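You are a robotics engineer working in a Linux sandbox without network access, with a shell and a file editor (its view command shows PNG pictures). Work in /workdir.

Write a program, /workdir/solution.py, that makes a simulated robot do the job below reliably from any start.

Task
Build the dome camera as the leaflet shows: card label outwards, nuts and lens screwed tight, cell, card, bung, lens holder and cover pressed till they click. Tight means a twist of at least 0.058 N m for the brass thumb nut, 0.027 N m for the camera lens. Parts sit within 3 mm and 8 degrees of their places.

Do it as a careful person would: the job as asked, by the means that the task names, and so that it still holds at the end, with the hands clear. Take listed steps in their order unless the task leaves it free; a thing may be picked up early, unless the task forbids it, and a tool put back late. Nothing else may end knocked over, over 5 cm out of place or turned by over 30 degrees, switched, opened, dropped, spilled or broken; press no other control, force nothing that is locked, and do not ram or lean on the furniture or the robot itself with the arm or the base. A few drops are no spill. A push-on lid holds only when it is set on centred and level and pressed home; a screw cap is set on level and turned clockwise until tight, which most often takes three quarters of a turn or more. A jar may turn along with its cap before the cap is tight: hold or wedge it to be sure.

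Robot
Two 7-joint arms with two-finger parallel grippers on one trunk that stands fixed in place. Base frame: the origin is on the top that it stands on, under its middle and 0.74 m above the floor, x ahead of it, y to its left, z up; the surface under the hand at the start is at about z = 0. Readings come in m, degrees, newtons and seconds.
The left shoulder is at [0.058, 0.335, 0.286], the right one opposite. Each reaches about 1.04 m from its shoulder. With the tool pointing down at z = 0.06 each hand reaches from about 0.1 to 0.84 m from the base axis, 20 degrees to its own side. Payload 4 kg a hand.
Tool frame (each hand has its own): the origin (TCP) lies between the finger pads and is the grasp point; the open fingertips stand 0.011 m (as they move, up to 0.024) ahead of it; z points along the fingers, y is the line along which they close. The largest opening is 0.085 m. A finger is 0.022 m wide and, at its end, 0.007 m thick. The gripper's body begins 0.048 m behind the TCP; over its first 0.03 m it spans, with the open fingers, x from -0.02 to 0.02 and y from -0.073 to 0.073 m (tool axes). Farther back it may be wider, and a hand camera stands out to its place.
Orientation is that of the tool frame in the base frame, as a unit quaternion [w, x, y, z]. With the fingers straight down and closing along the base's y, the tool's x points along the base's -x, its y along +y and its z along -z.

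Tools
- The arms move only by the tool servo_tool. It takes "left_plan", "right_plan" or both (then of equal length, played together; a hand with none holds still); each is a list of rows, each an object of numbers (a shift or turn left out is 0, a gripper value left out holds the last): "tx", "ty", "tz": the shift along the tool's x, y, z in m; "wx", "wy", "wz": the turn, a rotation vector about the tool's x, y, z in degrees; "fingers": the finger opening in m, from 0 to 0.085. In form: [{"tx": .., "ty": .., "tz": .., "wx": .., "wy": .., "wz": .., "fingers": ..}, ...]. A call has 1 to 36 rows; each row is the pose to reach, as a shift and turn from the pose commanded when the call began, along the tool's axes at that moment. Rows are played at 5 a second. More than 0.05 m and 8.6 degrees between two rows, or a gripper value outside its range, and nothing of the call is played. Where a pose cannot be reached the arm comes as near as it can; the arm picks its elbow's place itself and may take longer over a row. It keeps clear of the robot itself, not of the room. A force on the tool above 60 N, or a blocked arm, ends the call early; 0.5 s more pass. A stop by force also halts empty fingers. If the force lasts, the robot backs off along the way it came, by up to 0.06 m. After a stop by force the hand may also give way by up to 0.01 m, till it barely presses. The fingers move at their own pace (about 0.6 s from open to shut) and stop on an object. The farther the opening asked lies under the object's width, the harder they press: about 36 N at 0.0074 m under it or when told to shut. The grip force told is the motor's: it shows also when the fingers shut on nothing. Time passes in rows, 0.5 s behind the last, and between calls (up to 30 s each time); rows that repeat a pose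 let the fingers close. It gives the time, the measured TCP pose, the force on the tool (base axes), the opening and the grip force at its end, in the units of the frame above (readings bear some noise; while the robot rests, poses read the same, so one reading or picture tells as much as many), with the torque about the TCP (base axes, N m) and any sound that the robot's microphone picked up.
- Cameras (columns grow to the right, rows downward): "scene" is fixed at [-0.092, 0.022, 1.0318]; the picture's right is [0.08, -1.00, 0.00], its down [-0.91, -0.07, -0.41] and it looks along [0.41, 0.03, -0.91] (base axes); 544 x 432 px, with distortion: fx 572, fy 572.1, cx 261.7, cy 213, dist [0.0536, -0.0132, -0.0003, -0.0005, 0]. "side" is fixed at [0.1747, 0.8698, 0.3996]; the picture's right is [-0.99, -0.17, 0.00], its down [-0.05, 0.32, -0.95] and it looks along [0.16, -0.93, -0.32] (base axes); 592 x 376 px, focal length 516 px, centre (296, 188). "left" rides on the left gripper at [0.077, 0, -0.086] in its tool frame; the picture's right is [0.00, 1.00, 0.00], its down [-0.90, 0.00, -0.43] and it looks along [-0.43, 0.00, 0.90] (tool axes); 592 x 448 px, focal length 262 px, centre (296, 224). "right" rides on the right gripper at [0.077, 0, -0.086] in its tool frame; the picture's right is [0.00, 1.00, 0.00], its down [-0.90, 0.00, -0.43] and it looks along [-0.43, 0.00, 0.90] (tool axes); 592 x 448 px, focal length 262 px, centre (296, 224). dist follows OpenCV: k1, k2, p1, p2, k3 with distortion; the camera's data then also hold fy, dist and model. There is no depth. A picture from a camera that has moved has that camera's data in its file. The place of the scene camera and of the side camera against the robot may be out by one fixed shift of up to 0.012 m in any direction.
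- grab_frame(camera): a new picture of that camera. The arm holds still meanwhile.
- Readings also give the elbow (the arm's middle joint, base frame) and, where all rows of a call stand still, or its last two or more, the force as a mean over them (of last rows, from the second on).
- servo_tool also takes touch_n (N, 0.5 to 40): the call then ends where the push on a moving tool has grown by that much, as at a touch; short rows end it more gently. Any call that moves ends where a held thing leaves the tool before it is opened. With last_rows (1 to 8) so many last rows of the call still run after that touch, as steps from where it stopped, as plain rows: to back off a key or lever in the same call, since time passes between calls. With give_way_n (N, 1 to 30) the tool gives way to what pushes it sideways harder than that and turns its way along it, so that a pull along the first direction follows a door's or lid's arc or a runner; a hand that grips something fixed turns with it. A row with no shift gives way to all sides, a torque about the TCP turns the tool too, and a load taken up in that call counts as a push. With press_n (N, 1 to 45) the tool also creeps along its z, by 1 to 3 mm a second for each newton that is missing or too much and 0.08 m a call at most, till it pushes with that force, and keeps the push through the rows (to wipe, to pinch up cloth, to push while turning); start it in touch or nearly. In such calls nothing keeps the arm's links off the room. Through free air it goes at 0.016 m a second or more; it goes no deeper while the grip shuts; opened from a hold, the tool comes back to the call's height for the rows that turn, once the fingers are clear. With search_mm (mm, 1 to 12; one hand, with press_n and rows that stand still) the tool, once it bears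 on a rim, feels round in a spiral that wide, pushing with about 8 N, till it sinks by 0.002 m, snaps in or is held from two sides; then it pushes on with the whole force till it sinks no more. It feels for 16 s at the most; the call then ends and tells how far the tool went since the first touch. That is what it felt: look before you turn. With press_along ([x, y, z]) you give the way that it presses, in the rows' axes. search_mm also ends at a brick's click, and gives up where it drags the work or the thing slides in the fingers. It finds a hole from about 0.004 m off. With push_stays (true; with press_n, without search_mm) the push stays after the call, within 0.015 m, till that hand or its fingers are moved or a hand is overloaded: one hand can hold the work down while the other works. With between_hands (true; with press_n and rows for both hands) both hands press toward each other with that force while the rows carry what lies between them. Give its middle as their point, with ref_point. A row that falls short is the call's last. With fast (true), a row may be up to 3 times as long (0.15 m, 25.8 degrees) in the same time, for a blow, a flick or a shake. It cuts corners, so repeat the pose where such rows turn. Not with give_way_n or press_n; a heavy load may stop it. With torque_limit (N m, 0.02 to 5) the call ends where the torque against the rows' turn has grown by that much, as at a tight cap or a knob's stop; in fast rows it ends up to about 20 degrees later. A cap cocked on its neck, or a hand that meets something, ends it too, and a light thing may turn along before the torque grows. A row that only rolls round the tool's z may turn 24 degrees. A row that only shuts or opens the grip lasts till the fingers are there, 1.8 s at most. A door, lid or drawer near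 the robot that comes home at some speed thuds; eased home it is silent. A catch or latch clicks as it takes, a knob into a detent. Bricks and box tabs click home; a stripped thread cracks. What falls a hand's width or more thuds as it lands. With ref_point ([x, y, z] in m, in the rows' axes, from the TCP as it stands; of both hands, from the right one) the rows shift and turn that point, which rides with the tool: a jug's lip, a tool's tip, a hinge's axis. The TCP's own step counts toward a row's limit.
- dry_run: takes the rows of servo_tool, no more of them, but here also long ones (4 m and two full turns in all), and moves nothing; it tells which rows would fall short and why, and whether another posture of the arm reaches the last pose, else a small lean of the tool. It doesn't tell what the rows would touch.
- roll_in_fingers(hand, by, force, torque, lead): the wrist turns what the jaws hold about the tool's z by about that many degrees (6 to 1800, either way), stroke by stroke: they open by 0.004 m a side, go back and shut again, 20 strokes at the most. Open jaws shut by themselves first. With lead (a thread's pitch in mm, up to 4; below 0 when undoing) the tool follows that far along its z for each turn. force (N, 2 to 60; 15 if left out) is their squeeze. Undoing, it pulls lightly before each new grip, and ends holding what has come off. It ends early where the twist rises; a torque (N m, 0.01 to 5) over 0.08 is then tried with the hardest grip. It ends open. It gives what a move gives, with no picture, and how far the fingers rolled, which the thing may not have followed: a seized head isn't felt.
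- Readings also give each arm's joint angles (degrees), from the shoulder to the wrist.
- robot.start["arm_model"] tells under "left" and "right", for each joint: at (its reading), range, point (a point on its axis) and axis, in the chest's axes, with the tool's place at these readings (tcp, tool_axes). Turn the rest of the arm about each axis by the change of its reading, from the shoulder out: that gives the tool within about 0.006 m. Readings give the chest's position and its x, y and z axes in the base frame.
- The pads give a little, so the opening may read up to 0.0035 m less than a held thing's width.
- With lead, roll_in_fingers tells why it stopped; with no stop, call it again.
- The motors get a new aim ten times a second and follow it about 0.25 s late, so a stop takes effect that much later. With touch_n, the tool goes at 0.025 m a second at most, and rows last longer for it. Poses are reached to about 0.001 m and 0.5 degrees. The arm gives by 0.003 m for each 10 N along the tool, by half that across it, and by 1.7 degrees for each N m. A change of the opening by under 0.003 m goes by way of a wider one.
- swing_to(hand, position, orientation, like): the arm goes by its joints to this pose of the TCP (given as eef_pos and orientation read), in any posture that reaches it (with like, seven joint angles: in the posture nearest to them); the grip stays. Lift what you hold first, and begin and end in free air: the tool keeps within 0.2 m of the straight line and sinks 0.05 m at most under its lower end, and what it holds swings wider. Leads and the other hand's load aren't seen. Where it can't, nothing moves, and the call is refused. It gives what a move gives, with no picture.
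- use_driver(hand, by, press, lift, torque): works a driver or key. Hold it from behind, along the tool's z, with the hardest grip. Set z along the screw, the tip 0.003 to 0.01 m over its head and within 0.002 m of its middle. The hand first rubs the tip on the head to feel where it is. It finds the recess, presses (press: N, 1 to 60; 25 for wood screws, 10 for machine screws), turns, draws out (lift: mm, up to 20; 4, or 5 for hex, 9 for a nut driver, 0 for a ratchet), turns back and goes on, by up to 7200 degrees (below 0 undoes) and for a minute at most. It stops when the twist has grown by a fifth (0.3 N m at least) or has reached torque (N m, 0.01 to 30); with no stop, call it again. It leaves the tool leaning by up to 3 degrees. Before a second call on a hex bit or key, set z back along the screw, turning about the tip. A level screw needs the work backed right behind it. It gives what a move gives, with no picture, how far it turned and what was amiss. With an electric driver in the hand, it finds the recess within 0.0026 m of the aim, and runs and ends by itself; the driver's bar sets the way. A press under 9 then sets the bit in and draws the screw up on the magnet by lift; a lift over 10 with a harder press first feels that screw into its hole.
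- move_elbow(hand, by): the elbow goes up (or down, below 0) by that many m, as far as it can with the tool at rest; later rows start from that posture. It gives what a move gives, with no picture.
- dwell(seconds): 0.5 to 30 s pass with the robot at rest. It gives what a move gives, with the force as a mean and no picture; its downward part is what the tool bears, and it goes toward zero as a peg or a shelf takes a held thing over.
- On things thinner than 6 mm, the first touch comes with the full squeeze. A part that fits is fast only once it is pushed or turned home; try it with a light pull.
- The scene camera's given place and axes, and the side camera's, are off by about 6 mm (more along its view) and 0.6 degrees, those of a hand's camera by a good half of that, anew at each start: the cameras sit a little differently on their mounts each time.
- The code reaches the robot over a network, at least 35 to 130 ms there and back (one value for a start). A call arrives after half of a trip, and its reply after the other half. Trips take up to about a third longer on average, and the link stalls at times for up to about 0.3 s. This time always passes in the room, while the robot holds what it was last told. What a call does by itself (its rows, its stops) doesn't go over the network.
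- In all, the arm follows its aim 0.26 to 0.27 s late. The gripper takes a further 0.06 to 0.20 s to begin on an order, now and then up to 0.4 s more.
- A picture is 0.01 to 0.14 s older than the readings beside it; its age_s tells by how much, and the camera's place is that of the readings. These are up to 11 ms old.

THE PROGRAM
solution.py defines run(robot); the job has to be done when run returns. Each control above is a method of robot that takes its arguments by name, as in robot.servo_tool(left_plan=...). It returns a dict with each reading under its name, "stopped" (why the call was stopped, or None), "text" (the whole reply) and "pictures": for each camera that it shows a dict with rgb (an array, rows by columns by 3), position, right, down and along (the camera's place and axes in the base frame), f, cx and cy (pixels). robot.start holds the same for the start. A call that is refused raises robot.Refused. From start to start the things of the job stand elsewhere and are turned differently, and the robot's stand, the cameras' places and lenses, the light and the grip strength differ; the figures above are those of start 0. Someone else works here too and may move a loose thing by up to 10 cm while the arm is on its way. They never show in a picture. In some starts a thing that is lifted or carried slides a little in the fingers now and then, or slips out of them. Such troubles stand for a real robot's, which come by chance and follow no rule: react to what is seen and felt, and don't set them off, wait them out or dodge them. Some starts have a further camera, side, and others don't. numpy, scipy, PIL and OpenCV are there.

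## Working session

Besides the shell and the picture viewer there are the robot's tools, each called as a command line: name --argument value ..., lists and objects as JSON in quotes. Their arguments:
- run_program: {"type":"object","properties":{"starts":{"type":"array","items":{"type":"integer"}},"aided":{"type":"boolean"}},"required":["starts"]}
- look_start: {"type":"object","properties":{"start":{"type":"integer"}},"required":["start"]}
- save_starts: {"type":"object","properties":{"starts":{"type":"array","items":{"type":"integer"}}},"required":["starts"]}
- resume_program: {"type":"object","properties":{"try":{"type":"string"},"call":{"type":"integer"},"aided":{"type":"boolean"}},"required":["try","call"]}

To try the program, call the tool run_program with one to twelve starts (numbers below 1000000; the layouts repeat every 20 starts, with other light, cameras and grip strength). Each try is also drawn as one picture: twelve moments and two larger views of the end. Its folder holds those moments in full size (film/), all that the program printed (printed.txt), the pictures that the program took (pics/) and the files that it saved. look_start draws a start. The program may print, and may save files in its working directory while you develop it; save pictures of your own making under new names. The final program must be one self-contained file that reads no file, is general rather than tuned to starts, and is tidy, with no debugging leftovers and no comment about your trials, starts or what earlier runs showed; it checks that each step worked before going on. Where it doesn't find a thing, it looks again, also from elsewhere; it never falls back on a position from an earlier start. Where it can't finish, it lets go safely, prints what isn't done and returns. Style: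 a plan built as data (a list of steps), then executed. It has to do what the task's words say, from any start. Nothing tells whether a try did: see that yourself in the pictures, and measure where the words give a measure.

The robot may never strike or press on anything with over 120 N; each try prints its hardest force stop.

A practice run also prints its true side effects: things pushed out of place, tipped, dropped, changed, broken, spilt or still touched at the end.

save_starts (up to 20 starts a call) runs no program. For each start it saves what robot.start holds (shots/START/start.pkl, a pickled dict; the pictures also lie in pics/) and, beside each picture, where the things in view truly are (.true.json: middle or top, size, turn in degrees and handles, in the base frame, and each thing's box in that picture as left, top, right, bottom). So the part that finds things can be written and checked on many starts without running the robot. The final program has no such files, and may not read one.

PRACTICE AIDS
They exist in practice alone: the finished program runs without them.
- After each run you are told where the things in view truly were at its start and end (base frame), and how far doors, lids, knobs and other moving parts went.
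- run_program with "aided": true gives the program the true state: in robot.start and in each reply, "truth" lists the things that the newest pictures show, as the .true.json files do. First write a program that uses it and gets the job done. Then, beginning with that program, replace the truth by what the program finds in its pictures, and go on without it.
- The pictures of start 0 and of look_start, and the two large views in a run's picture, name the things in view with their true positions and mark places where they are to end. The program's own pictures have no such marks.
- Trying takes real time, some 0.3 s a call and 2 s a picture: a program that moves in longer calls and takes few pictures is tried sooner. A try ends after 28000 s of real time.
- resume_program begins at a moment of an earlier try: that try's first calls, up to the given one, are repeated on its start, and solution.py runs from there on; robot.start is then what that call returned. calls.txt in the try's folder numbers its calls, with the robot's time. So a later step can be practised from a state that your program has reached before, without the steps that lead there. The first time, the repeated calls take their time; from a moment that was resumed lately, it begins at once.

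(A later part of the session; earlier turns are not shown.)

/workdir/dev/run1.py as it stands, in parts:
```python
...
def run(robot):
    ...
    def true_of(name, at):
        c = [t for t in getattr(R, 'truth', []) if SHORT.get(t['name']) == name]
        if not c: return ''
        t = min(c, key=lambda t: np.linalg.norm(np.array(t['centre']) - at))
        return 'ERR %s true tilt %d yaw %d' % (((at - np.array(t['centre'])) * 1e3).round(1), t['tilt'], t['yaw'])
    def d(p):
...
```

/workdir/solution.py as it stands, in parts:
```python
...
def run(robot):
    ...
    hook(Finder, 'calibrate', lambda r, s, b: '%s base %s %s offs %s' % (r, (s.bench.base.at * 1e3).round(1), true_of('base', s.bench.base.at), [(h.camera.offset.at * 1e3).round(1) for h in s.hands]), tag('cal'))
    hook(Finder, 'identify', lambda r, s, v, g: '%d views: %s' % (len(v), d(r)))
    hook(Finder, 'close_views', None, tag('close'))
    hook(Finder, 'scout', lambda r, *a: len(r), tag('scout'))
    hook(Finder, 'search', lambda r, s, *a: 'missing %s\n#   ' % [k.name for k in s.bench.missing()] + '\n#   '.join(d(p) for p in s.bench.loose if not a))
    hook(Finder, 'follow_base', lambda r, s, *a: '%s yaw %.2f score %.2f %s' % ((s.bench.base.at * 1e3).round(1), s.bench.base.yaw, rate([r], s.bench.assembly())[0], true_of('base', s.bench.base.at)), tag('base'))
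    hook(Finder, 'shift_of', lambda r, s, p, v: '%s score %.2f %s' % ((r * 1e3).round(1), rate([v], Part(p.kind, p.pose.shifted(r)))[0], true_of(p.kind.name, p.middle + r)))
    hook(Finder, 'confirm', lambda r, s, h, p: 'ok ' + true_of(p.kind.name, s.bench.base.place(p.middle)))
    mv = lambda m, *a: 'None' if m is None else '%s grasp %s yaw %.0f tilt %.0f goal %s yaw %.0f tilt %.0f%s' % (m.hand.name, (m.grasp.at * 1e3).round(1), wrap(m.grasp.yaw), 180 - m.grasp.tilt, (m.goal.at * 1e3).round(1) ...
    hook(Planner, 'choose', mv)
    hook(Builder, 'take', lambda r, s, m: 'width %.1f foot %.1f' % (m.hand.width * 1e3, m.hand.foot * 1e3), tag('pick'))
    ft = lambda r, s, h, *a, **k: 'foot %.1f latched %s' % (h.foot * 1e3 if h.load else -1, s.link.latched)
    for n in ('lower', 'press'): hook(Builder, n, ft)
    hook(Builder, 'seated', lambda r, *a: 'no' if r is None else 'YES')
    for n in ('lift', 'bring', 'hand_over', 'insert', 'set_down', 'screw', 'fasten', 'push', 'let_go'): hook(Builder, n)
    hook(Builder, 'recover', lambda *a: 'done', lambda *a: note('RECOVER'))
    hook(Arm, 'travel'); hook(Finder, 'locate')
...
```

run_program --starts '[3,5,6,7,10,12,13,15,16,17,18,19]' --aided true

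```text
start 3: the program ran to its end; ended at 218 s after 90 calls; force stops 0; side effects: none; picture: runs/018_start3/film.png
truly, at the start (base frame, m): drying capsule middle [0.107, 0.205, 0.012], turned -71.0 degrees; blue circuit board middle [0.285, 0.045, 0.023], turned -90.0 degrees; green sensor board middle [0.285, 0.145, 0.02], turned -90.0 degrees; board spacer middle [0.101, 0.115, 0.006], turned 124.0 degrees; board spacer middle [0.091, 0.016, 0.006], turned -49.0 degrees; board spacer middle [0.391, -0.197, 0.014], turned 3.0 degrees; night lamp ring middle [0.28, -0.255, 0.02], turned -90.0 degrees; lens collar middle [0.339, -0.498, 0.017], turned 5.0 degrees; clock cell middle [0.444, -0.094, 0.021], turned -13.0 degrees; memory card middle [0.205, 0.13, 0.024], turned -90.0 degrees; cable hole bung middle [0.096, -0.066, 0.01], turned 52.0 degrees; brass thumb nut middle [0.127, -0.16, 0.005], turned -83.0 degrees; brass thumb nut middle [0.067, -0.107, 0.005], turned 149.0 degrees; lens holder middle [0.401, -0.316, 0.018], turned 106.0 degrees; camera lens middle [0.288, -0.493, 0.019], turned -65.0 degrees; dome cover middle [0.445, -0.432, 0.053], turned 170.0 degrees
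truly, at the end (base frame, m): drying capsule middle [0.107, 0.205, 0.012], turned -71.0 degrees; blue circuit board middle [0.285, 0.045, 0.023], turned -90.0 degrees; green sensor board middle [0.285, 0.145, 0.02], turned -90.0 degrees; board spacer middle [0.101, 0.115, 0.006], turned 124.0 degrees; board spacer middle [0.091, 0.016, 0.006], turned -49.0 degrees; board spacer middle [0.391, -0.197, 0.014], turned 3.0 degrees; night lamp ring middle [0.28, -0.255, 0.02], turned -90.0 degrees; lens collar middle [0.339, -0.498, 0.017], turned 5.0 degrees; clock cell middle [0.444, -0.094, 0.021], turned -13.0 degrees; memory card middle [0.205, 0.13, 0.024], turned -90.0 degrees; cable hole bung middle [0.096, -0.066, 0.01], turned 52.0 degrees; brass thumb nut middle [0.127, -0.16, 0.005], turned -83.0 degrees; brass thumb nut middle [0.067, -0.107, 0.005], turned 149.0 degrees; brass thumb nut middle [0.184, -0.514, 0.007], turned -173.0 degrees; lens holder middle [0.401, -0.316, 0.018], turned 106.0 degrees; camera lens middle [0.288, -0.493, 0.019], turned -65.0 degrees
Traceback (most recent call last):
  File "solution.py", line 1924, in g
    try: return f(*a, **k)
                ~^^^^^^^^^
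  File "solution.py", line 1586, in do
    seat = self.attempt(step, part)
  File "solution.py", line 1604, in attempt
    move = self.planner.choose(part, step.seat, may_stage=not seat)
  File "solution.py", line 1898, in g
    if after: note(name, after(r, *a, **k), 'cpu %.1f' % (_tm.process_time() - t0))
                         ~~~~~^^^^^^^^^^^^
TypeError: run.<locals>.<lambda>() got an unexpected keyword argument 'may_stage'

Stopped, because run.<locals>.<lambda>() got an unexpected keyword argument 'may_stage'. Not fitted: cell, capsule, bung, card, blue board, spacer, spacer, spacer, green board, nut, nut, nut, lens holder, lamp ring, lens, collar, cover.

start 5: the program ran to its end; ended at 254 s after 110 calls; force stops 0; side effects: none; picture: runs/018_start5/film.png
truly, at the start (base frame, m): drying capsule middle [0.155, -0.028, 0.012], turned 64.0 degrees; blue circuit board middle [0.335, 0.195, 0.023], turned -90.0 degrees; green sensor board middle [0.335, 0.295, 0.02], turned -90.0 degrees; board spacer middle [0.367, 0.352, 0.014], turned 168.0 degrees; board spacer middle [0.289, 0.39, 0.015], turned -22.0 degrees; board spacer middle [0.481, 0.255, 0.014], turned -47.0 degrees; night lamp ring middle [0.33, -0.105, 0.02], turned -90.0 degrees; lens collar middle [0.458, -0.081, 0.017], turned 13.0 degrees; clock cell middle [0.464, 0.137, 0.021], turned 177.0 degrees; memory card middle [0.255, 0.28, 0.024], turned -90.0 degrees; cable hole bung middle [0.225, 0.01, 0.018], turned 134.0 degrees; brass thumb nut middle [0.484, 0.09, 0.013], turned -38.0 degrees; brass thumb nut middle [0.427, 0.011, 0.013], turned 54.0 degrees; brass thumb nut middle [0.46, -0.165, 0.013], turned -174.0 degrees; lens holder middle [0.12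, -0.043, 0.01], turned 91.0 degrees; camera lens middle [0.245, -0.31, 0.019], turned 137.0 degrees
truly, at the end (base frame, m): drying capsule middle [0.155, -0.028, 0.012], turned 64.0 degrees; blue circuit board middle [0.335, 0.195, 0.023], turned -90.0 degrees; green sensor board middle [0.335, 0.295, 0.02], turned -90.0 degrees; board spacer middle [0.367, 0.352, 0.014], turned 168.0 degrees; board spacer middle [0.289, 0.39, 0.015], turned -22.0 degrees; board spacer middle [0.481, 0.255, 0.014], turned -47.0 degrees; night lamp ring middle [0.33, -0.105, 0.02], turned -90.0 degrees; lens collar middle [0.458, -0.081, 0.017], turned 13.0 degrees; clock cell middle [0.464, 0.137, 0.021], turned 177.0 degrees; memory card middle [0.255, 0.28, 0.024], turned -90.0 degrees; cable hole bung middle [0.225, 0.01, 0.018], turned 134.0 degrees; brass thumb nut middle [0.484, 0.09, 0.013], turned -38.0 degrees; brass thumb nut middle [0.427, 0.011, 0.013], turned 54.0 degrees; brass thumb nut middle [0.46, -0.165, 0.013], turned -174.0 degrees; lens holder middle [0.12, -0.043, 0.01], turned 91.0 degrees; camera lens middle [0.245, -0.31, 0.019], turned 137.0 degrees
Traceback (most recent call last):
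  File "solution.py", line 1924, in g
    try: return f(*a, **k)
                ~^^^^^^^^^
  File "solution.py", line 1586, in do
    seat = self.attempt(step, part)
  File "solution.py", line 1604, in attempt
    move = self.planner.choose(part, step.seat, may_stage=not seat)
  File "solution.py", line 1898, in g
    if after: note(name, after(r, *a, **k), 'cpu %.1f' % (_tm.process_time() - t0))
                         ~~~~~^^^^^^^^^^^^
TypeError: run.<locals>.<lambda>() got an unexpected keyword argument 'may_stage'

Stopped, because run.<locals>.<lambda>() got an unexpected keyword argument 'may_stage'. Not fitted: cell, capsule, bung, card, blue board, spacer, spacer, spacer, green board, nut, nut, nut, lens holder, lamp ring, lens, collar, cover.

start 6: the program ran to its end; ended at 494 s after 217 calls; force stops 0; side effects: none; picture: runs/018_start6/film.png
truly, at the start (base frame, m): drying capsule middle [0.254, 0.245, 0.021], turned 74.0 degrees; blue circuit board middle [0.285, 0.045, 0.023], turned -90.0 degrees; green sensor board middle [0.285, 0.145, 0.02], turned -90.0 degrees; board spacer middle [0.463, 0.1, 0.006], turned -87.0 degrees; board spacer middle [0.389, -0.203, 0.014], turned 56.0 degrees; board spacer middle [0.421, 0.121, 0.014], turned 77.0 degrees; night lamp ring middle [0.28, -0.255, 0.02], turned -90.0 degrees; lens collar middle [0.396, -0.033, 0.017], turned 104.0 degrees; clock cell middle [0.047, 0.117, 0.013], turned -158.0 degrees; memory card middle [0.205, 0.13, 0.024], turned -90.0 degrees; cable hole bung middle [0.331, 0.216, 0.018], turned -128.0 degrees; brass thumb nut middle [0.373, -0.105, 0.013], turned -151.0 degrees; brass thumb nut middle [0.421, -0.197, 0.013], turned 120.0 degrees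; brass thumb nut middle [0.468, -0.431, 0.007], turned 88.0 degrees; lens holder middle [0.021, -0.406, 0.01], turned 145.0 degrees; camera lens middle [0.386, -0.153, 0.019], turned 87.0 degrees
truly, at the end (base frame, m): drying capsule middle [0.253, 0.245, 0.021], turned 74.0 degrees; blue circuit board middle [0.285, 0.045, 0.023], turned -90.0 degrees; green sensor board middle [0.285, 0.145, 0.02], turned -90.0 degrees; board spacer middle [0.463, 0.1, 0.006], turned -87.0 degrees; board spacer middle [0.389, -0.203, 0.014], turned 56.0 degrees; board spacer middle [0.421, 0.121, 0.014], turned 77.0 degrees; night lamp ring middle [0.28, -0.255, 0.02], turned -90.0 degrees; lens collar middle [0.396, -0.033, 0.017], turned 104.0 degrees; clock cell middle [0.047, 0.117, 0.013], turned -158.0 degrees; memory card middle [0.205, 0.13, 0.024], turned -90.0 degrees; cable hole bung middle [0.33, 0.216, 0.018], turned -128.0 degrees; brass thumb nut middle [0.373, -0.105, 0.013], turned -151.0 degrees; brass thumb nut middle [0.421, -0.197, 0.013], turned 120.0 degrees; brass thumb nut middle [0.468, -0.431, 0.007], turned 88.0 degrees; lens holder middle [0.021, -0.406, 0.01], turned 145.0 degrees; camera lens middle [0.386, -0.153, 0.019], turned 87.0 degrees
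Traceback (most recent call last):
  File "solution.py", line 1924, in g
    try: return f(*a, **k)
                ~^^^^^^^^^
  File "solution.py", line 1586, in do
    seat = self.attempt(step, part)
  File "solution.py", line 1604, in attempt
    move = self.planner.choose(part, step.seat, may_stage=not seat)
  File "solution.py", line 1898, in g
    if after: note(name, after(r, *a, **k), 'cpu %.1f' % (_tm.process_time() - t0))
                         ~~~~~^^^^^^^^^^^^
TypeError: run.<locals>.<lambda>() got an unexpected keyword argument 'may_stage'

Stopped, because run.<locals>.<lambda>() got an unexpected keyword argument 'may_stage'. Not fitted: cell, capsule, bung, card, blue board, spacer, spacer, spacer, green board, nut, nut, nut, lens holder, lamp ring, lens, collar, cover.

start 7: the program ran to its end; ended at 293 s after 129 calls; force stops 0; side effects: none; picture: runs/018_start7/film.png
truly, at the start (base frame, m): drying capsule middle [0.44, 0.116, 0.02], turned -57.0 degrees; blue circuit board middle [0.335, 0.145, 0.023], turned -90.0 degrees; green sensor board middle [0.335, 0.245, 0.02], turned -90.0 degrees; board spacer middle [0.211, -0.041, 0.014], turned -177.0 degrees; board spacer middle [0.132, 0.258, 0.006], turned -50.0 degrees; board spacer middle [0.102, 0.15, 0.006], turned 145.0 degrees; night lamp ring middle [0.33, -0.155, 0.02], turned -90.0 degrees; lens collar middle [0.466, 0.175, 0.017], turned -97.0 degrees; clock cell middle [0.432, -0.007, 0.021], turned -174.0 degrees; memory card middle [0.255, 0.23, 0.024], turned -90.0 degrees; cable hole bung middle [0.145, -0.07, 0.01], turned 167.0 degrees; brass thumb nut middle [0.164, -0.237, 0.005], turned -97.0 degrees; brass thumb nut middle [0.289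, -0.411, 0.007], turned -2.0 degrees; brass thumb nut middle [0.114, -0.281, 0.005], turned -97.0 degrees; lens holder middle [0.164, -0.327, 0.01], turned 122.0 degrees; camera lens middle [0.47, -0.03, 0.019], turned 85.0 degrees
truly, at the end (base frame, m): drying capsule middle [0.44, 0.116, 0.02], turned -57.0 degrees; blue circuit board middle [0.335, 0.145, 0.023], turned -90.0 degrees; green sensor board middle [0.335, 0.245, 0.02], turned -90.0 degrees; board spacer middle [0.211, -0.041, 0.014], turned -177.0 degrees; board spacer middle [0.132, 0.258, 0.006], turned -50.0 degrees; board spacer middle [0.102, 0.15, 0.006], turned 145.0 degrees; night lamp ring middle [0.33, -0.155, 0.02], turned -90.0 degrees; lens collar middle [0.466, 0.175, 0.017], turned -97.0 degrees; clock cell middle [0.432, -0.007, 0.021], turned -174.0 degrees; memory card middle [0.255, 0.23, 0.024], turned -90.0 degrees; cable hole bung middle [0.145, -0.07, 0.01], turned 167.0 degrees; brass thumb nut middle [0.164, -0.237, 0.005], turned -97.0 degrees; brass thumb nut middle [0.289, -0.411, 0.007], turned -2.0 degrees; brass thumb nut middle [0.114, -0.281, 0.005], turned -97.0 degrees; lens holder middle [0.164, -0.327, 0.01], turned 122.0 degrees; camera lens middle [0.47, -0.03, 0.019], turned 85.0 degrees
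Traceback (most recent call last):
  File "solution.py", line 1924, in g
    try: return f(*a, **k)
                ~^^^^^^^^^
  File "solution.py", line 1586, in do
    seat = self.attempt(step, part)
  File "solution.py", line 1604, in attempt
    move = self.planner.choose(part, step.seat, may_stage=not seat)
  File "solution.py", line 1898, in g
    if after: note(name, after(r, *a, **k), 'cpu %.1f' % (_tm.process_time() - t0))
                         ~~~~~^^^^^^^^^^^^
TypeError: run.<locals>.<lambda>() got an unexpected keyword argument 'may_stage'

Stopped, because run.<locals>.<lambda>() got an unexpected keyword argument 'may_stage'. Not fitted: cell, capsule, bung, card, blue board, spacer, spacer, spacer, green board, nut, nut, nut, lens holder, lamp ring, lens, collar, cover.

start 10: the program ran to its end; ended at 244 s after 116 calls; force stops 0; side effects: none; picture: runs/018_start10/film.png
truly, at the start (base frame, m): drying capsule middle [0.416, 0.142, 0.02], turned 122.0 degrees; blue circuit board middle [0.285, 0.145, 0.023], turned -90.0 degrees; green sensor board middle [0.285, 0.245, 0.02], turned -90.0 degrees; board spacer middle [0.368, 0.074, 0.014], turned 105.0 degrees; board spacer middle [0.094, 0.23, 0.006], turned 134.0 degrees; board spacer middle [0.428, 0.113, 0.014], turned -80.0 degrees; night lamp ring middle [0.28, -0.155, 0.02], turned -90.0 degrees; lens collar middle [0.424, -0.02, 0.017], turned -149.0 degrees; clock cell middle [0.394, 0.278, 0.022], turned -19.0 degrees; memory card middle [0.205, 0.23, 0.024], turned -90.0 degrees; cable hole bung middle [0.159, 0.336, 0.018], turned 48.0 degrees; brass thumb nut middle [0.466, -0.207, 0.007], turned 88.0 degrees; brass thumb nut middle [0.412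, -0.183, 0.013], turned 57.0 degrees; brass thumb nut middle [0.273, -0.443, 0.005], turned 78.0 degrees; lens holder middle [0.436, -0.114, 0.018], turned 125.0 degrees; camera lens middle [0.115, 0.025, 0.011], turned 38.0 degrees
truly, at the end (base frame, m): drying capsule middle [0.416, 0.142, 0.02], turned 122.0 degrees; blue circuit board middle [0.285, 0.145, 0.023], turned -90.0 degrees; green sensor board middle [0.285, 0.245, 0.02], turned -90.0 degrees; board spacer middle [0.368, 0.074, 0.014], turned 105.0 degrees; board spacer middle [0.094, 0.23, 0.006], turned 134.0 degrees; board spacer middle [0.428, 0.113, 0.014], turned -80.0 degrees; night lamp ring middle [0.28, -0.155, 0.02], turned -90.0 degrees; lens collar middle [0.424, -0.02, 0.017], turned -149.0 degrees; clock cell middle [0.394, 0.278, 0.022], turned -19.0 degrees; memory card middle [0.205, 0.23, 0.024], turned -90.0 degrees; cable hole bung middle [0.159, 0.336, 0.018], turned 48.0 degrees; brass thumb nut middle [0.466, -0.207, 0.007], turned 88.0 degrees; brass thumb nut middle [0.412, -0.183, 0.013], turned 57.0 degrees; brass thumb nut middle [0.273, -0.443, 0.005], turned 78.0 degrees; lens holder middle [0.436, -0.114, 0.018], turned 125.0 degrees; camera lens middle [0.115, 0.025, 0.011], turned 38.0 degrees
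Traceback (most recent call last):
  File "solution.py", line 1924, in g
    try: return f(*a, **k)
                ~^^^^^^^^^
  File "solution.py", line 1586, in do
    seat = self.attempt(step, part)
  File "solution.py", line 1604, in attempt
    move = self.planner.choose(part, step.seat, may_stage=not seat)
  File "solution.py", line 1898, in g
    if after: note(name, after(r, *a, **k), 'cpu %.1f' % (_tm.process_time() - t0))
                         ~~~~~^^^^^^^^^^^^
TypeError: run.<locals>.<lambda>() got an unexpected keyword argument 'may_stage'

Stopped, because run.<locals>.<lambda>() got an unexpected keyword argument 'may_stage'. Not fitted: cell, capsule, bung, card, blue board, spacer, spacer, spacer, green board, nut, nut, nut, lens holder, lamp ring, lens, collar, cover.

start 12: the program ran to its end; ended at 610 s after 252 calls; force stops 0; side effects: none; picture: runs/018_start12/film.png
truly, at the start (base frame, m): drying capsule middle [0.138, 0.095, 0.012], turned 91.0 degrees; blue circuit board middle [0.335, 0.145, 0.023], turned -90.0 degrees; green sensor board middle [0.335, 0.245, 0.02], turned -90.0 degrees; board spacer middle [0.267, 0.353, 0.015], turned -21.0 degrees; board spacer middle [0.481, -0.073, 0.014], turned 55.0 degrees; board spacer middle [0.32, 0.319, 0.015], turned -27.0 degrees; night lamp ring middle [0.33, -0.155, 0.02], turned -90.0 degrees; lens collar middle [0.199, 0.013, 0.016], turned -30.0 degrees; clock cell middle [0.471, 0.05, 0.021], turned 144.0 degrees; memory card middle [0.255, 0.23, 0.024], turned -90.0 degrees; cable hole bung middle [0.483, 0.232, 0.018], turned 2.0 degrees; brass thumb nut middle [0.491, 0.009, 0.013], turned 161.0 degrees; brass thumb nut middle [0.17, -0.236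, 0.005], turned 133.0 degrees; brass thumb nut middle [0.275, -0.444, 0.005], turned -116.0 degrees; lens holder middle [0.156, -0.194, 0.01], turned 59.0 degrees; camera lens middle [0.443, -0.178, 0.019], turned -1.0 degrees
truly, at the end (base frame, m): drying capsule middle [0.138, 0.095, 0.012], turned 91.0 degrees; blue circuit board middle [0.335, 0.145, 0.023], turned -90.0 degrees; green sensor board middle [0.335, 0.245, 0.02], turned -90.0 degrees; board spacer middle [0.267, 0.353, 0.015], turned -21.0 degrees; board spacer middle [0.481, -0.073, 0.014], turned 55.0 degrees; board spacer middle [0.32, 0.319, 0.015], turned -27.0 degrees; night lamp ring middle [0.33, -0.155, 0.02], turned -90.0 degrees; lens collar middle [0.199, 0.013, 0.016], turned -30.0 degrees; clock cell middle [0.471, 0.05, 0.021], turned 144.0 degrees; memory card middle [0.255, 0.23, 0.024], turned -90.0 degrees; cable hole bung middle [0.483, 0.232, 0.018], turned 2.0 degrees; brass thumb nut middle [0.491, 0.009, 0.013], turned 161.0 degrees; brass thumb nut middle [0.17, -0.236, 0.005], turned 133.0 degrees; brass thumb nut middle [0.275, -0.444, 0.005], turned -116.0 degrees; lens holder middle [0.116, -0.118, 0.01], turned 59.0 degrees; camera lens middle [0.443, -0.178, 0.019], turned -1.0 degrees
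Traceback (most recent call last):
  File "solution.py", line 1924, in g
    try: return f(*a, **k)
                ~^^^^^^^^^
  File "solution.py", line 1586, in do
    seat = self.attempt(step, part)
  File "solution.py", line 1604, in attempt
    move = self.planner.choose(part, step.seat, may_stage=not seat)
  File "solution.py", line 1898, in g
    if after: note(name, after(r, *a, **k), 'cpu %.1f' % (_tm.process_time() - t0))
                         ~~~~~^^^^^^^^^^^^
TypeError: run.<locals>.<lambda>() got an unexpected keyword argument 'may_stage'

Stopped, because run.<locals>.<lambda>() got an unexpected keyword argument 'may_stage'. Not fitted: cell, capsule, bung, card, blue board, spacer, spacer, spacer, green board, nut, nut, nut, lens holder, lamp ring, lens, collar, cover.

start 13: the program ran to its end; ended at 245 s after 104 calls; force stops 0; side effects: none; picture: runs/018_start13/film.png
truly, at the start (base frame, m): drying capsule middle [0.449, 0.207, 0.02], turned -57.0 degrees; blue circuit board middle [0.335, 0.295, 0.023], turned -90.0 degrees; green sensor board middle [0.335, 0.395, 0.02], turned -90.0 degrees; board spacer middle [0.456, 0.072, 0.014], turned -122.0 degrees; board spacer middle [0.482, 0.284, 0.014], turned 106.0 degrees; board spacer middle [0.358, 0.456, 0.014], turned -48.0 degrees; night lamp ring middle [0.33, -0.005, 0.02], turned -90.0 degrees; lens collar middle [0.139, -0.033, 0.009], turned -170.0 degrees; clock cell middle [0.211, 0.477, 0.021], turned -31.0 degrees; memory card middle [0.255, 0.38, 0.024], turned -90.0 degrees; cable hole bung middle [0.112, 0.444, 0.01], turned -148.0 degrees; brass thumb nut middle [0.085, -0.096, 0.005], turned -26.0 degrees; brass thumb nut middle [0.494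, 0.083, 0.013], turned 176.0 degrees; brass thumb nut middle [0.455, -0.077, 0.013], turned 115.0 degrees; lens holder middle [0.491, -0.057, 0.018], turned 58.0 degrees; camera lens middle [0.43, 0.031, 0.019], turned 66.0 degrees
truly, at the end (base frame, m): drying capsule middle [0.449, 0.207, 0.02], turned -57.0 degrees; blue circuit board middle [0.335, 0.295, 0.023], turned -90.0 degrees; green sensor board middle [0.335, 0.395, 0.02], turned -90.0 degrees; board spacer middle [0.456, 0.072, 0.014], turned -122.0 degrees; board spacer middle [0.482, 0.284, 0.014], turned 106.0 degrees; board spacer middle [0.358, 0.456, 0.014], turned -48.0 degrees; night lamp ring middle [0.33, -0.005, 0.02], turned -90.0 degrees; lens collar middle [0.139, -0.033, 0.009], turned -170.0 degrees; clock cell middle [0.211, 0.477, 0.021], turned -31.0 degrees; memory card middle [0.255, 0.38, 0.024], turned -90.0 degrees; cable hole bung middle [0.112, 0.444, 0.01], turned -148.0 degrees; brass thumb nut middle [0.085, -0.096, 0.005], turned -26.0 degrees; brass thumb nut middle [0.494, 0.083, 0.013], turned 176.0 degrees; brass thumb nut middle [0.455, -0.077, 0.013], turned 115.0 degrees; lens holder middle [0.491, -0.057, 0.018], turned 58.0 degrees; camera lens middle [0.43, 0.031, 0.019], turned 66.0 degrees
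Traceback (most recent call last):
  File "solution.py", line 1924, in g
    try: return f(*a, **k)
                ~^^^^^^^^^
  File "solution.py", line 1586, in do
    seat = self.attempt(step, part)
  File "solution.py", line 1604, in attempt
    move = self.planner.choose(part, step.seat, may_stage=not seat)
  File "solution.py", line 1898, in g
    if after: note(name, after(r, *a, **k), 'cpu %.1f' % (_tm.process_time() - t0))
                         ~~~~~^^^^^^^^^^^^
TypeError: run.<locals>.<lambda>() got an unexpected keyword argument 'may_stage'

Stopped, because run.<locals>.<lambda>() got an unexpected keyword argument 'may_stage'. Not fitted: cell, capsule, bung, card, blue board, spacer, spacer, spacer, green board, nut, nut, nut, lens holder, lamp ring, lens, collar, cover.

start 15: the program ran to its end; ended at 526 s after 222 calls; force stops 0; side effects: none; picture: runs/018_start15/film.png
truly, at the start (base frame, m): drying capsule middle [0.238, 0.27, 0.02], turned -71.0 degrees; blue circuit board middle [0.335, 0.095, 0.023], turned -90.0 degrees; green sensor board middle [0.335, 0.195, 0.02], turned -90.0 degrees; board spacer middle [0.207, -0.118, 0.014], turned 41.0 degrees; board spacer middle [0.5, 0.099, 0.015], turned 136.0 degrees; board spacer middle [0.464, 0.051, 0.014], turned -40.0 degrees; night lamp ring middle [0.33, -0.205, 0.02], turned -90.0 degrees; lens collar middle [0.467, -0.098, 0.017], turned -137.0 degrees; clock cell middle [0.492, 0.161, 0.022], turned 69.0 degrees; memory card middle [0.255, 0.18, 0.024], turned -90.0 degrees; cable hole bung middle [0.095, 0.077, 0.01], turned 81.0 degrees; brass thumb nut middle [0.461, -0.227, 0.013], turned -68.0 degrees; brass thumb nut middle [0.127, -0.107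, 0.005], turned -74.0 degrees; brass thumb nut middle [0.043, -0.237, 0.005], turned 136.0 degrees; lens holder middle [0.5, -0.194, 0.019], turned -97.0 degrees; camera lens middle [0.147, -0.2, 0.011], turned -178.0 degrees
truly, at the end (base frame, m): drying capsule middle [0.238, 0.27, 0.02], turned -71.0 degrees; blue circuit board middle [0.335, 0.095, 0.023], turned -90.0 degrees; green sensor board middle [0.335, 0.195, 0.02], turned -90.0 degrees; board spacer middle [0.207, -0.118, 0.014], turned 41.0 degrees; board spacer middle [0.5, 0.099, 0.015], turned 136.0 degrees; board spacer middle [0.464, 0.051, 0.014], turned -40.0 degrees; night lamp ring middle [0.33, -0.205, 0.02], turned -90.0 degrees; lens collar middle [0.467, -0.098, 0.017], turned -137.0 degrees; clock cell middle [0.492, 0.161, 0.022], turned 69.0 degrees; memory card middle [0.255, 0.18, 0.024], turned -90.0 degrees; cable hole bung middle [0.095, 0.077, 0.01], turned 81.0 degrees; brass thumb nut middle [0.461, -0.227, 0.013], turned -68.0 degrees; brass thumb nut middle [0.127, -0.107, 0.005], turned -74.0 degrees; brass thumb nut middle [0.043, -0.237, 0.005], turned 136.0 degrees; lens holder middle [0.466, -0.145, 0.018], turned -113.0 degrees; camera lens middle [0.147, -0.2, 0.011], turned -178.0 degrees
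Traceback (most recent call last):
  File "solution.py", line 1924, in g
    try: return f(*a, **k)
                ~^^^^^^^^^
  File "solution.py", line 1586, in do
    seat = self.attempt(step, part)
  File "solution.py", line 1604, in attempt
    move = self.planner.choose(part, step.seat, may_stage=not seat)
  File "solution.py", line 1898, in g
    if after: note(name, after(r, *a, **k), 'cpu %.1f' % (_tm.process_time() - t0))
                         ~~~~~^^^^^^^^^^^^
TypeError: run.<locals>.<lambda>() got an unexpected keyword argument 'may_stage'

Stopped, because run.<locals>.<lambda>() got an unexpected keyword argument 'may_stage'. Not fitted: cell, capsule, bung, card, blue board, spacer, spacer, spacer, green board, nut, nut, nut, lens holder, lamp ring, lens, collar, cover.

start 16: the program ran to its end; ended at 511 s after 215 calls; force stops 0; side effects: none; picture: runs/018_start16/film.png
truly, at the start (base frame, m): drying capsule middle [0.055, -0.065, 0.012], turned -42.0 degrees; blue circuit board middle [0.335, -0.005, 0.023], turned -90.0 degrees; green sensor board middle [0.335, 0.095, 0.02], turned -90.0 degrees; board spacer middle [0.462, -0.242, 0.014], turned 159.0 degrees; board spacer middle [0.448, 0.113, 0.014], turned 34.0 degrees; board spacer middle [0.456, -0.113, 0.014], turned 124.0 degrees; night lamp ring middle [0.33, -0.305, 0.02], turned -90.0 degrees; lens collar middle [0.448, -0.068, 0.017], turned -16.0 degrees; clock cell middle [0.431, -0.147, 0.021], turned 62.0 degrees; memory card middle [0.255, 0.08, 0.024], turned -90.0 degrees; cable hole bung middle [0.092, 0.09, 0.01], turned -88.0 degrees; brass thumb nut middle [0.461, -0.193, 0.013], turned 154.0 degrees; brass thumb nut middle [0.185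, -0.088, 0.005], turned 55.0 degrees; brass thumb nut middle [0.17, -0.51, 0.005], turned 45.0 degrees; lens holder middle [0.546, -0.429, 0.01], turned 73.0 degrees; camera lens middle [0.163, -0.161, 0.011], turned -12.0 degrees
truly, at the end (base frame, m): drying capsule middle [0.055, -0.065, 0.012], turned -42.0 degrees; blue circuit board middle [0.335, -0.005, 0.023], turned -90.0 degrees; green sensor board middle [0.335, 0.095, 0.02], turned -90.0 degrees; board spacer middle [0.462, -0.242, 0.014], turned 159.0 degrees; board spacer middle [0.448, 0.113, 0.014], turned 34.0 degrees; board spacer middle [0.456, -0.113, 0.014], turned 124.0 degrees; night lamp ring middle [0.33, -0.305, 0.02], turned -90.0 degrees; lens collar middle [0.448, -0.068, 0.017], turned -16.0 degrees; clock cell middle [0.431, -0.147, 0.021], turned 62.0 degrees; memory card middle [0.255, 0.08, 0.024], turned -90.0 degrees; cable hole bung middle [0.092, 0.09, 0.01], turned -88.0 degrees; brass thumb nut middle [0.461, -0.193, 0.013], turned 154.0 degrees; brass thumb nut middle [0.185, -0.088, 0.005], turned 55.0 degrees; brass thumb nut middle [0.17, -0.51, 0.005], turned 45.0 degrees; lens holder middle [0.546, -0.429, 0.01], turned 73.0 degrees; camera lens middle [0.163, -0.161, 0.011], turned -12.0 degrees
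Traceback (most recent call last):
  File "solution.py", line 1924, in g
    try: return f(*a, **k)
                ~^^^^^^^^^
  File "solution.py", line 1586, in do
    seat = self.attempt(step, part)
  File "solution.py", line 1604, in attempt
    move = self.planner.choose(part, step.seat, may_stage=not seat)
  File "solution.py", line 1898, in g
    if after: note(name, after(r, *a, **k), 'cpu %.1f' % (_tm.process_time() - t0))
                         ~~~~~^^^^^^^^^^^^
TypeError: run.<locals>.<lambda>() got an unexpected keyword argument 'may_stage'

Stopped, because run.<locals>.<lambda>() got an unexpected keyword argument 'may_stage'. Not fitted: cell, capsule, bung, card, blue board, spacer, spacer, spacer, green board, nut, nut, nut, lens holder, lamp ring, lens, collar, cover.

start 17: the program ran to its end; ended at 318 s after 121 calls; force stops 0; side effects: none; picture: runs/018_start17/film.png
truly, at the start (base frame, m): drying capsule middle [0.162, 0.372, 0.006], turned -2.0 degrees; blue circuit board middle [0.285, 0.145, 0.023], turned -90.0 degrees; green sensor board middle [0.285, 0.245, 0.02], turned -90.0 degrees; board spacer middle [0.465, 0.207, 0.006], turned -87.0 degrees; board spacer middle [0.24, 0.311, 0.015], turned -176.0 degrees; board spacer middle [0.425, 0.203, 0.014], turned -167.0 degrees; night lamp ring middle [0.28, -0.155, 0.02], turned -90.0 degrees; lens collar middle [0.417, -0.1, 0.017], turned 25.0 degrees; clock cell middle [0.319, 0.324, 0.022], turned 104.0 degrees; memory card middle [0.205, 0.23, 0.024], turned -90.0 degrees; cable hole bung middle [0.443, 0.155, 0.018], turned 157.0 degrees; brass thumb nut middle [0.426, 0.026, 0.013], turned -47.0 degrees; brass thumb nut middle [0.123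, -0.176, 0.005], turned -96.0 degrees; lens holder middle [0.368, -0.179, 0.018], turned 2.0 degrees; dome cover middle [0.37, -0.315, 0.053], turned -90.0 degrees; dome camera leaflet middle [0.58, -0.024, 0.133], turned -89.0 degrees
truly, at the end (base frame, m): drying capsule middle [0.162, 0.372, 0.006], turned -2.0 degrees; blue circuit board middle [0.285, 0.145, 0.023], turned -90.0 degrees; green sensor board middle [0.285, 0.245, 0.02], turned -90.0 degrees; board spacer middle [0.465, 0.207, 0.006], turned -87.0 degrees; board spacer middle [0.24, 0.311, 0.015], turned -176.0 degrees; board spacer middle [0.425, 0.203, 0.014], turned -167.0 degrees; night lamp ring middle [0.28, -0.155, 0.02], turned -90.0 degrees; lens collar middle [0.417, -0.1, 0.017], turned 25.0 degrees; clock cell middle [0.319, 0.324, 0.022], turned 104.0 degrees; memory card middle [0.205, 0.23, 0.024], turned -90.0 degrees; cable hole bung middle [0.443, 0.155, 0.018], turned 157.0 degrees; brass thumb nut middle [0.065, 0.058, 0.005], turned -163.0 degrees; brass thumb nut middle [0.426, 0.026, 0.013], turned -47.0 degrees; brass thumb nut middle [0.123, -0.176, 0.005], turned -96.0 degrees; lens holder middle [0.368, -0.179, 0.018], turned 2.0 degrees; camera lens middle [0.24, -0.359, 0.019], turned -69.0 degrees
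Traceback (most recent call last):
  File "solution.py", line 1924, in g
    try: return f(*a, **k)
                ~^^^^^^^^^
  File "solution.py", line 1586, in do
    seat = self.attempt(step, part)
  File "solution.py", line 1604, in attempt
    move = self.planner.choose(part, step.seat, may_stage=not seat)
  File "solution.py", line 1898, in g
    if after: note(name, after(r, *a, **k), 'cpu %.1f' % (_tm.process_time() - t0))
                         ~~~~~^^^^^^^^^^^^
TypeError: run.<locals>.<lambda>() got an unexpected keyword argument 'may_stage'

Stopped, because run.<locals>.<lambda>() got an unexpected keyword argument 'may_stage'. Not fitted: cell, capsule, bung, card, blue board, spacer, spacer, spacer, green board, nut, nut, nut, lens holder, lamp ring, lens, collar, cover.

start 18: the program ran to its end; ended at 253 s after 103 calls; force stops 0; side effects: none; picture: runs/018_start18/film.png
truly, at the start (base frame, m): drying capsule middle [0.076, 0.032, 0.012], turned 26.0 degrees; blue circuit board middle [0.285, 0.045, 0.023], turned -90.0 degrees; green sensor board middle [0.285, 0.145, 0.02], turned -90.0 degrees; board spacer middle [0.384, -0.056, 0.014], turned 9.0 degrees; board spacer middle [0.411, -0.155, 0.014], turned 6.0 degrees; board spacer middle [0.404, 0.126, 0.014], turned -11.0 degrees; night lamp ring middle [0.28, -0.255, 0.02], turned -90.0 degrees; lens collar middle [0.1, -0.116, 0.009], turned -172.0 degrees; clock cell middle [0.265, 0.208, 0.022], turned -19.0 degrees; memory card middle [0.205, 0.13, 0.024], turned -90.0 degrees; cable hole bung middle [0.419, 0.079, 0.018], turned 121.0 degrees; brass thumb nut middle [0.447, -0.319, 0.013], turned -87.0 degrees; brass thumb nut middle [0.426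, -0.101, 0.013], turned -36.0 degrees; brass thumb nut middle [0.177, -0.119, 0.013], turned 123.0 degrees; lens holder middle [0.203, -0.451, 0.018], turned -170.0 degrees; camera lens middle [0.404, -0.212, 0.019], turned 44.0 degrees
truly, at the end (base frame, m): drying capsule middle [0.076, 0.032, 0.012], turned 26.0 degrees; blue circuit board middle [0.285, 0.045, 0.023], turned -90.0 degrees; green sensor board middle [0.285, 0.145, 0.02], turned -90.0 degrees; board spacer middle [0.384, -0.056, 0.014], turned 9.0 degrees; board spacer middle [0.411, -0.155, 0.014], turned 6.0 degrees; board spacer middle [0.404, 0.126, 0.014], turned -11.0 degrees; night lamp ring middle [0.28, -0.255, 0.02], turned -90.0 degrees; lens collar middle [0.1, -0.116, 0.009], turned -172.0 degrees; clock cell middle [0.332, 0.212, 0.022], turned -85.0 degrees; memory card middle [0.205, 0.13, 0.024], turned -90.0 degrees; cable hole bung middle [0.419, 0.079, 0.018], turned 121.0 degrees; brass thumb nut middle [0.447, -0.319, 0.013], turned -87.0 degrees; brass thumb nut middle [0.426, -0.101, 0.013], turned -36.0 degrees; brass thumb nut middle [0.177, -0.119, 0.013], turned 123.0 degrees; lens holder middle [0.203, -0.451, 0.018], turned -170.0 degrees; camera lens middle [0.404, -0.212, 0.019], turned 44.0 degrees
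Traceback (most recent call last):
  File "solution.py", line 1924, in g
    try: return f(*a, **k)
                ~^^^^^^^^^
  File "solution.py", line 1586, in do
    seat = self.attempt(step, part)
  File "solution.py", line 1604, in attempt
    move = self.planner.choose(part, step.seat, may_stage=not seat)
  File "solution.py", line 1898, in g
    if after: note(name, after(r, *a, **k), 'cpu %.1f' % (_tm.process_time() - t0))
                         ~~~~~^^^^^^^^^^^^
TypeError: run.<locals>.<lambda>() got an unexpected keyword argument 'may_stage'

Stopped, because run.<locals>.<lambda>() got an unexpected keyword argument 'may_stage'. Not fitted: cell, capsule, bung, card, blue board, spacer, spacer, spacer, green board, nut, nut, nut, lens holder, lamp ring, lens, collar, cover.

start 19: the program ran to its end; ended at 240 s after 109 calls; force stops 0; side effects: none; picture: runs/018_start19/film.png
truly, at the start (base frame, m): drying capsule middle [0.147, 0.05, 0.012], turned -56.0 degrees; blue circuit board middle [0.335, 0.145, 0.023], turned -90.0 degrees; green sensor board middle [0.335, 0.245, 0.02], turned -90.0 degrees; board spacer middle [0.424, 0.098, 0.014], turned 8.0 degrees; board spacer middle [0.438, -0.004, 0.014], turned -64.0 degrees; board spacer middle [0.463, 0.034, 0.014], turned -66.0 degrees; night lamp ring middle [0.33, -0.155, 0.02], turned -90.0 degrees; lens collar middle [0.195, -0.064, 0.014], turned -90.0 degrees; clock cell middle [0.294, 0.336, 0.021], turned 30.0 degrees; memory card middle [0.255, 0.23, 0.024], turned -90.0 degrees; cable hole bung middle [0.501, 0.248, 0.018], turned -166.0 degrees; brass thumb nut middle [0.219, -0.005, 0.013], turned -4.0 degrees; brass thumb nut middle [0.212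, 0.038, 0.013], turned -7.0 degrees; brass thumb nut middle [0.366, -0.351, 0.013], turned -89.0 degrees; lens holder middle [0.297, -0.433, 0.01], turned 33.0 degrees; camera lens middle [0.112, -0.092, 0.011], turned 26.0 degrees
truly, at the end (base frame, m): drying capsule middle [0.147, 0.05, 0.012], turned -56.0 degrees; blue circuit board middle [0.335, 0.145, 0.023], turned -90.0 degrees; green sensor board middle [0.335, 0.245, 0.02], turned -90.0 degrees; board spacer middle [0.424, 0.098, 0.014], turned 8.0 degrees; board spacer middle [0.438, -0.004, 0.014], turned -64.0 degrees; board spacer middle [0.463, 0.034, 0.014], turned -66.0 degrees; night lamp ring middle [0.33, -0.155, 0.02], turned -90.0 degrees; lens collar middle [0.195, -0.064, 0.014], turned -90.0 degrees; clock cell middle [0.294, 0.336, 0.021], turned 30.0 degrees; memory card middle [0.255, 0.23, 0.024], turned -90.0 degrees; cable hole bung middle [0.501, 0.248, 0.018], turned -166.0 degrees; brass thumb nut middle [0.219, -0.005, 0.013], turned -4.0 degrees; brass thumb nut middle [0.212, 0.038, 0.013], turned -7.0 degrees; brass thumb nut middle [0.366, -0.351, 0.013], turned -89.0 degrees; lens holder middle [0.297, -0.433, 0.01], turned 33.0 degrees; camera lens middle [0.112, -0.092, 0.011], turned 26.0 degrees
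Traceback (most recent call last):
  File "solution.py", line 1924, in g
    try: return f(*a, **k)
                ~^^^^^^^^^
  File "solution.py", line 1586, in do
    seat = self.attempt(step, part)
  File "solution.py", line 1604, in attempt
    move = self.planner.choose(part, step.seat, may_stage=not seat)
  File "solution.py", line 1898, in g
    if after: note(name, after(r, *a, **k), 'cpu %.1f' % (_tm.process_time() - t0))
                         ~~~~~^^^^^^^^^^^^
TypeError: run.<locals>.<lambda>() got an unexpected keyword argument 'may_stage'

Stopped, because run.<locals>.<lambda>() got an unexpected keyword argument 'may_stage'. Not fitted: cell, capsule, bung, card, blue board, spacer, spacer, spacer, green board, nut, nut, nut, lens holder, lamp ring, lens, collar, cover.
```

```bash
cd /workdir && sed -i 's/mv = lambda m, \*a:/mv = lambda m, *a, **k:/' dev/run1.py
for r in 3 5 6 7 10 12 13 15 16 17 18 19; do echo "== $r $(grep -c 'PIC.*scout' runs/018_start$r/log.txt) scout pics, $(grep -c '# identify' runs/018_start$r/log.txt) inspections; $(grep -m1 '# search' runs/018_start$r/log.txt) $(grep -m1 'STEP 0' runs/018_start$r/log.txt) $(grep END runs/018_start$r/log.txt)"; grep -E '# identify|TROUBLE' runs/018_start$r/log.txt | sed -E 's/ +/ /g; s/# identify . views: //; s/yaw \S+ //; s/true tilt/tt/; s/ yaw.*//; s/\[ /[/g; s/\.[0-9]? / /g' | tr '\n' ';' | cut -c1-1300; echo; done
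```

```text
== 3 12 scout pics, 2 inspections; # search missing [] # === STEP 0 cell call 81 t 199.3 # END 218.0 cpu 93.346063672
# TROUBLE in travel : the right arm has no clear way to its goal;nut [183 -513 6.8] tilt 90 s 0.44 ERR [-0 0 -0.3] tt 90;cell [443 -93 20.7] tilt 0 s 0.65 ERR [-0 0 -0.3] tt 0;

== 5 16 scout pics, 1 inspections; # search missing [] # === STEP 0 cell call 101 t 208.4 # END 254.0 cpu 115.265093093
cell [463 137 20.7] tilt 0 s 0.73 ERR [-0 0 -0.3] tt 0;

== 6 27 scout pics, 12 inspections; # search missing [] # === STEP 0 cell call 204 t 444.0 # END 493.5 cpu 215.637904429
# TROUBLE in travel : the right arm has no clear way to its goal;nut [467 -431 6.8] tilt 90 s 0.33 ERR [-0 -0 -0.2] tt 90;lens holder [20 -405 10 ] tilt 0 s 0.41 ERR [-0 0 0 ] tt 0;spacer [333 -243 14 ] tilt 0 s 0.17 ERR [-55 -40 0 ] tt 0;spacer [463 99 6 ] tilt 90 s 0.51 ERR [0 -0 0 ] tt 90;nut [285 46 23.9] tilt 0 s 0.24 ERR [-87 151 10.9] tt 0;nut [213 328 6.8] tilt 90 s 0.11 ERR [-159 433 -6.2] tt 0;nut [229 333 7.3] tilt 25 s 0.02 ERR [-144 438 -5.7] tt 0;nut [259 340 6.8] tilt 90 s 0.01 ERR [-113 445 -6.2] tt 0;nut [349 296 6.8] tilt 90 s 0.08 ERR [-24 401 -6.2] tt 0;nut [375 431 5 ] tilt 0 s 0.13 ERR [2 536 -8 ] tt 0;nut [467 -431 6.8] tilt 90 s 0.42 ERR [-0 -0 -0.2] tt 90;cell [47 117 12.6] tilt 0 s 0.70 ERR [0 0 -0.3] tt 0;

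== 7 14 scout pics, 4 inspections; # search missing [] # === STEP 0 cell call 117 t 261.4 # END 292.7 cpu 110.95922663
nut [164 -236 5 ] tilt 0 s 0.59 ERR [0 0 0 ] tt 0;nut [288 -411 6.8] tilt 90 s 0.42 ERR [-0 -0 -0.3] tt 90;lens holder [164 -327 10 ] tilt 0 s 0.42 ERR [0 -0 0 ] tt 0;cell [432 -7 20.7] tilt 0 s 0.66 ERR [0 -0 -0.3] tt 0;

== 10 14 scout pics, 4 inspections; # search missing [] # === STEP 0 cell call 107 t 225.4 # END 244.5 cpu 114.368511714
cover [444 -379 53 ] tilt 0 s 0.50 cpu 0.6;nut [273 -443 5 ] tilt 0 s 0.46 ERR [0 -0 0 ] tt 0;nut [466 -206 6.8] tilt 90 s 0.47 ERR [-0 0 -0.2] tt 90;cell [394 278 20.7] tilt 0 s 0.69 ERR [0 -0 -1.3] tt 0;

== 12 34 scout pics, 14 inspections; # search missing [] # === STEP 0 cell call 225 t 525.7 # END 609.9 cpu 447.393892404
cover [496 -351 53 ] tilt 0 s 0.51 cpu 0.6;# TROUBLE in travel : the right arm did not get through: stopped in row 22 (right hand): the arm was blocked (upper arm on something outside); the commanded pose is now the measured one;nut [170 -236 5 ] tilt 0 s 0.64 ERR [0 -0 0 ] tt 0;lens [162 -195 9.9] tilt 90 s 0.01 ERR [-280 -17 -9.1] tt 0;cell [321 32 26.6] tilt 0 s 0.24 ERR [-149 -18 5.6] tt 0;collar [199 13 16.4] tilt 29 s 0.64 ERR [0 0 0.4] tt 30;lens holder [323 -62 27.3] tilt 25 s 0.27 ERR [207 55 17.3] tt 0;lens holder [283 32 24 ] tilt 90 s 0.14 ERR [167 150 14 ] tt 0;lens [502 124 17.9] tilt 90 s 0.09 ERR [59 302 -1.1] tt 0;lens [501 112 17.9] tilt 90 s 0.10 ERR [58 290 -1.1] tt 0;spacer [461 -302 14 ] tilt 90 s 0.09 ERR [-20 -229 0 ] tt 0;cell [483 45 22.4] tilt 25 s 0.20 ERR [12 -4 1.4] tt 0;# TROUBLE in travel : the right arm has no clear way to its goal;collar [329 -161 31.7] tilt 0 s 0.03 ERR [130 -174 15.7] tt 30;cell [336 -152 37 ] tilt 25 s 0.41 ERR [-134 -202 16 ] tt 0;cell [336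 -152 37 ] tilt 25 s 0.41 ERR [-134 -202 16 ] tt 0;

== 13 12 scout pics, 2 inspections; # search missing [] # === STEP 0 cell call 95 t 224.0 # END 244.7 cpu 99.967202515
lens holder [491 -56 18 ] tilt 0 s 0.46 ERR [0 0 0 ] tt 0;cell [210 477 20.7] tilt 0 s 0.60 ERR [-0 0 -0.3] tt 0;

== 15 35 scout pics, 9 inspections; # search missing [] # === STEP 0 cell call 211 t 472.5 # END 526.3 cpu 501.908532804
# TROUBLE in travel : the right arm has no clear way to its goal;spacer [498 -185 14 ] tilt 0 s 0.07 ERR [34 -236 0 ] tt 0;lens holder [291 -12 24 ] tilt 90 s 0.12 ERR [-174 132 6 ] tt 0;spacer [342 -241 14 ] tilt 90 s 0.15 ERR [135 -123 0 ] tt 0;bung [332 -454 57.5] tilt 0 s 0.13 ERR [237 -531 47.5] tt 0;lens holder [270 -15 18 ] tilt 0 s 0.07 ERR [-195 129 0 ] tt 0;lens holder [497 153 18 ] tilt 0 s 0.11 ERR [31 298 0 ] tt 0;spacer [299 -210 14 ] tilt 90 s 0.21 ERR [92 -92 0 ] tt 0;lens holder [367 -91 28.8] tilt 25 s 0.12 ERR [-98 53 10.8] tt 0;cell [491 161 20.7] tilt 0 s 0.72 ERR [-0 0 -1.3] tt 0;

== 16 29 scout pics, 12 inspections; # search missing [] # === STEP 0 cell call 206 t 493.1 # END 510.9 cpu 596.919202565
# TROUBLE in travel : the left arm has no clear way to its goal;# TROUBLE in travel : the right arm has no clear way to its goal;lens holder [546 -428 10 ] tilt 0 s 0.46 ERR [0 0 0 ] tt 0;collar [329 -374 17 ] tilt 0 s 0.09 ERR [-118 -306 0 ] tt 0;lens [162 -161 10.5] tilt 180 s 0.31 ERR [-0 -0 -0.5] tt 180;lens [435 -459 65.9] tilt 90 s 0.27 ERR [272 -298 54.9] tt 180;lens [374 -18 17.9] tilt 90 s 0.08 ERR [211 142 6.9] tt 180;cell [336 -238 20.7] tilt 0 s 0.06 ERR [-94 -91 -0.3] tt 0;lens [360 -290 17.9] tilt 90 s 0.09 ERR [197 -129 6.9] tt 180;lens [297 -124 23.9] tilt 90 s 0.09 ERR [134 36 12.9] tt 180;lens [497 -409 9.9] tilt 90 s 0.16 ERR [334 -248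 -1.1] tt 180;collar [326 -301 37.4] tilt 25 s 0.03 ERR [-121 -233 20.4] tt 0;lens [162 -161 10.5] tilt 180 s 0.48 ERR [-0 -0 -0.5] tt 180;cell [430 -146 20.7] tilt 0 s 0.74 ERR [-0 0 -0.3] tt 0;

== 17 15 scout pics, 3 inspections; # search missing [] # === STEP 0 cell call 109 t 287.3 # END 318.2 cpu 190.637393649
spacer [464 206 6 ] tilt 90 s 0.55 ERR [-0 -0 0 ] tt 90;capsule [162 372 6.5] tilt 90 s 0.46 ERR [0 0 0.5] tt 90;cell [318 323 20.7] tilt 0 s 0.66 ERR [-0 -0 -1.3] tt 0;

== 18 15 scout pics, 2 inspections; # search missing [] # === STEP 0 cell call 84 t 187.2 # END 253.3 cpu 108.571666405
# TROUBLE in travel : the right arm has no clear way to its goal;cell [266 200 22.3] tilt 25 s 0.04 ERR [-66 -11 0.3] tt 0;cell [331 211 20.7] tilt 0 s 0.69 ERR [-0 -0 -1.3] tt 0;

== 19 14 scout pics, 3 inspections; # search missing [] # === STEP 0 cell call 101 t 227.0 # END 240.3 cpu 102.330021469
cover [510 -349 53 ] tilt 0 s 0.48 cpu 0.6;collar [195 -64 14.7] tilt 25 s 0.51 ERR [0 -0 0.7] tt 21;cell [294 335 20.7] tilt 0 s 0.72 ERR [0 -0 -0.3] tt 0;# TROUBLE in travel : the right arm has no clear way to its goal;
```

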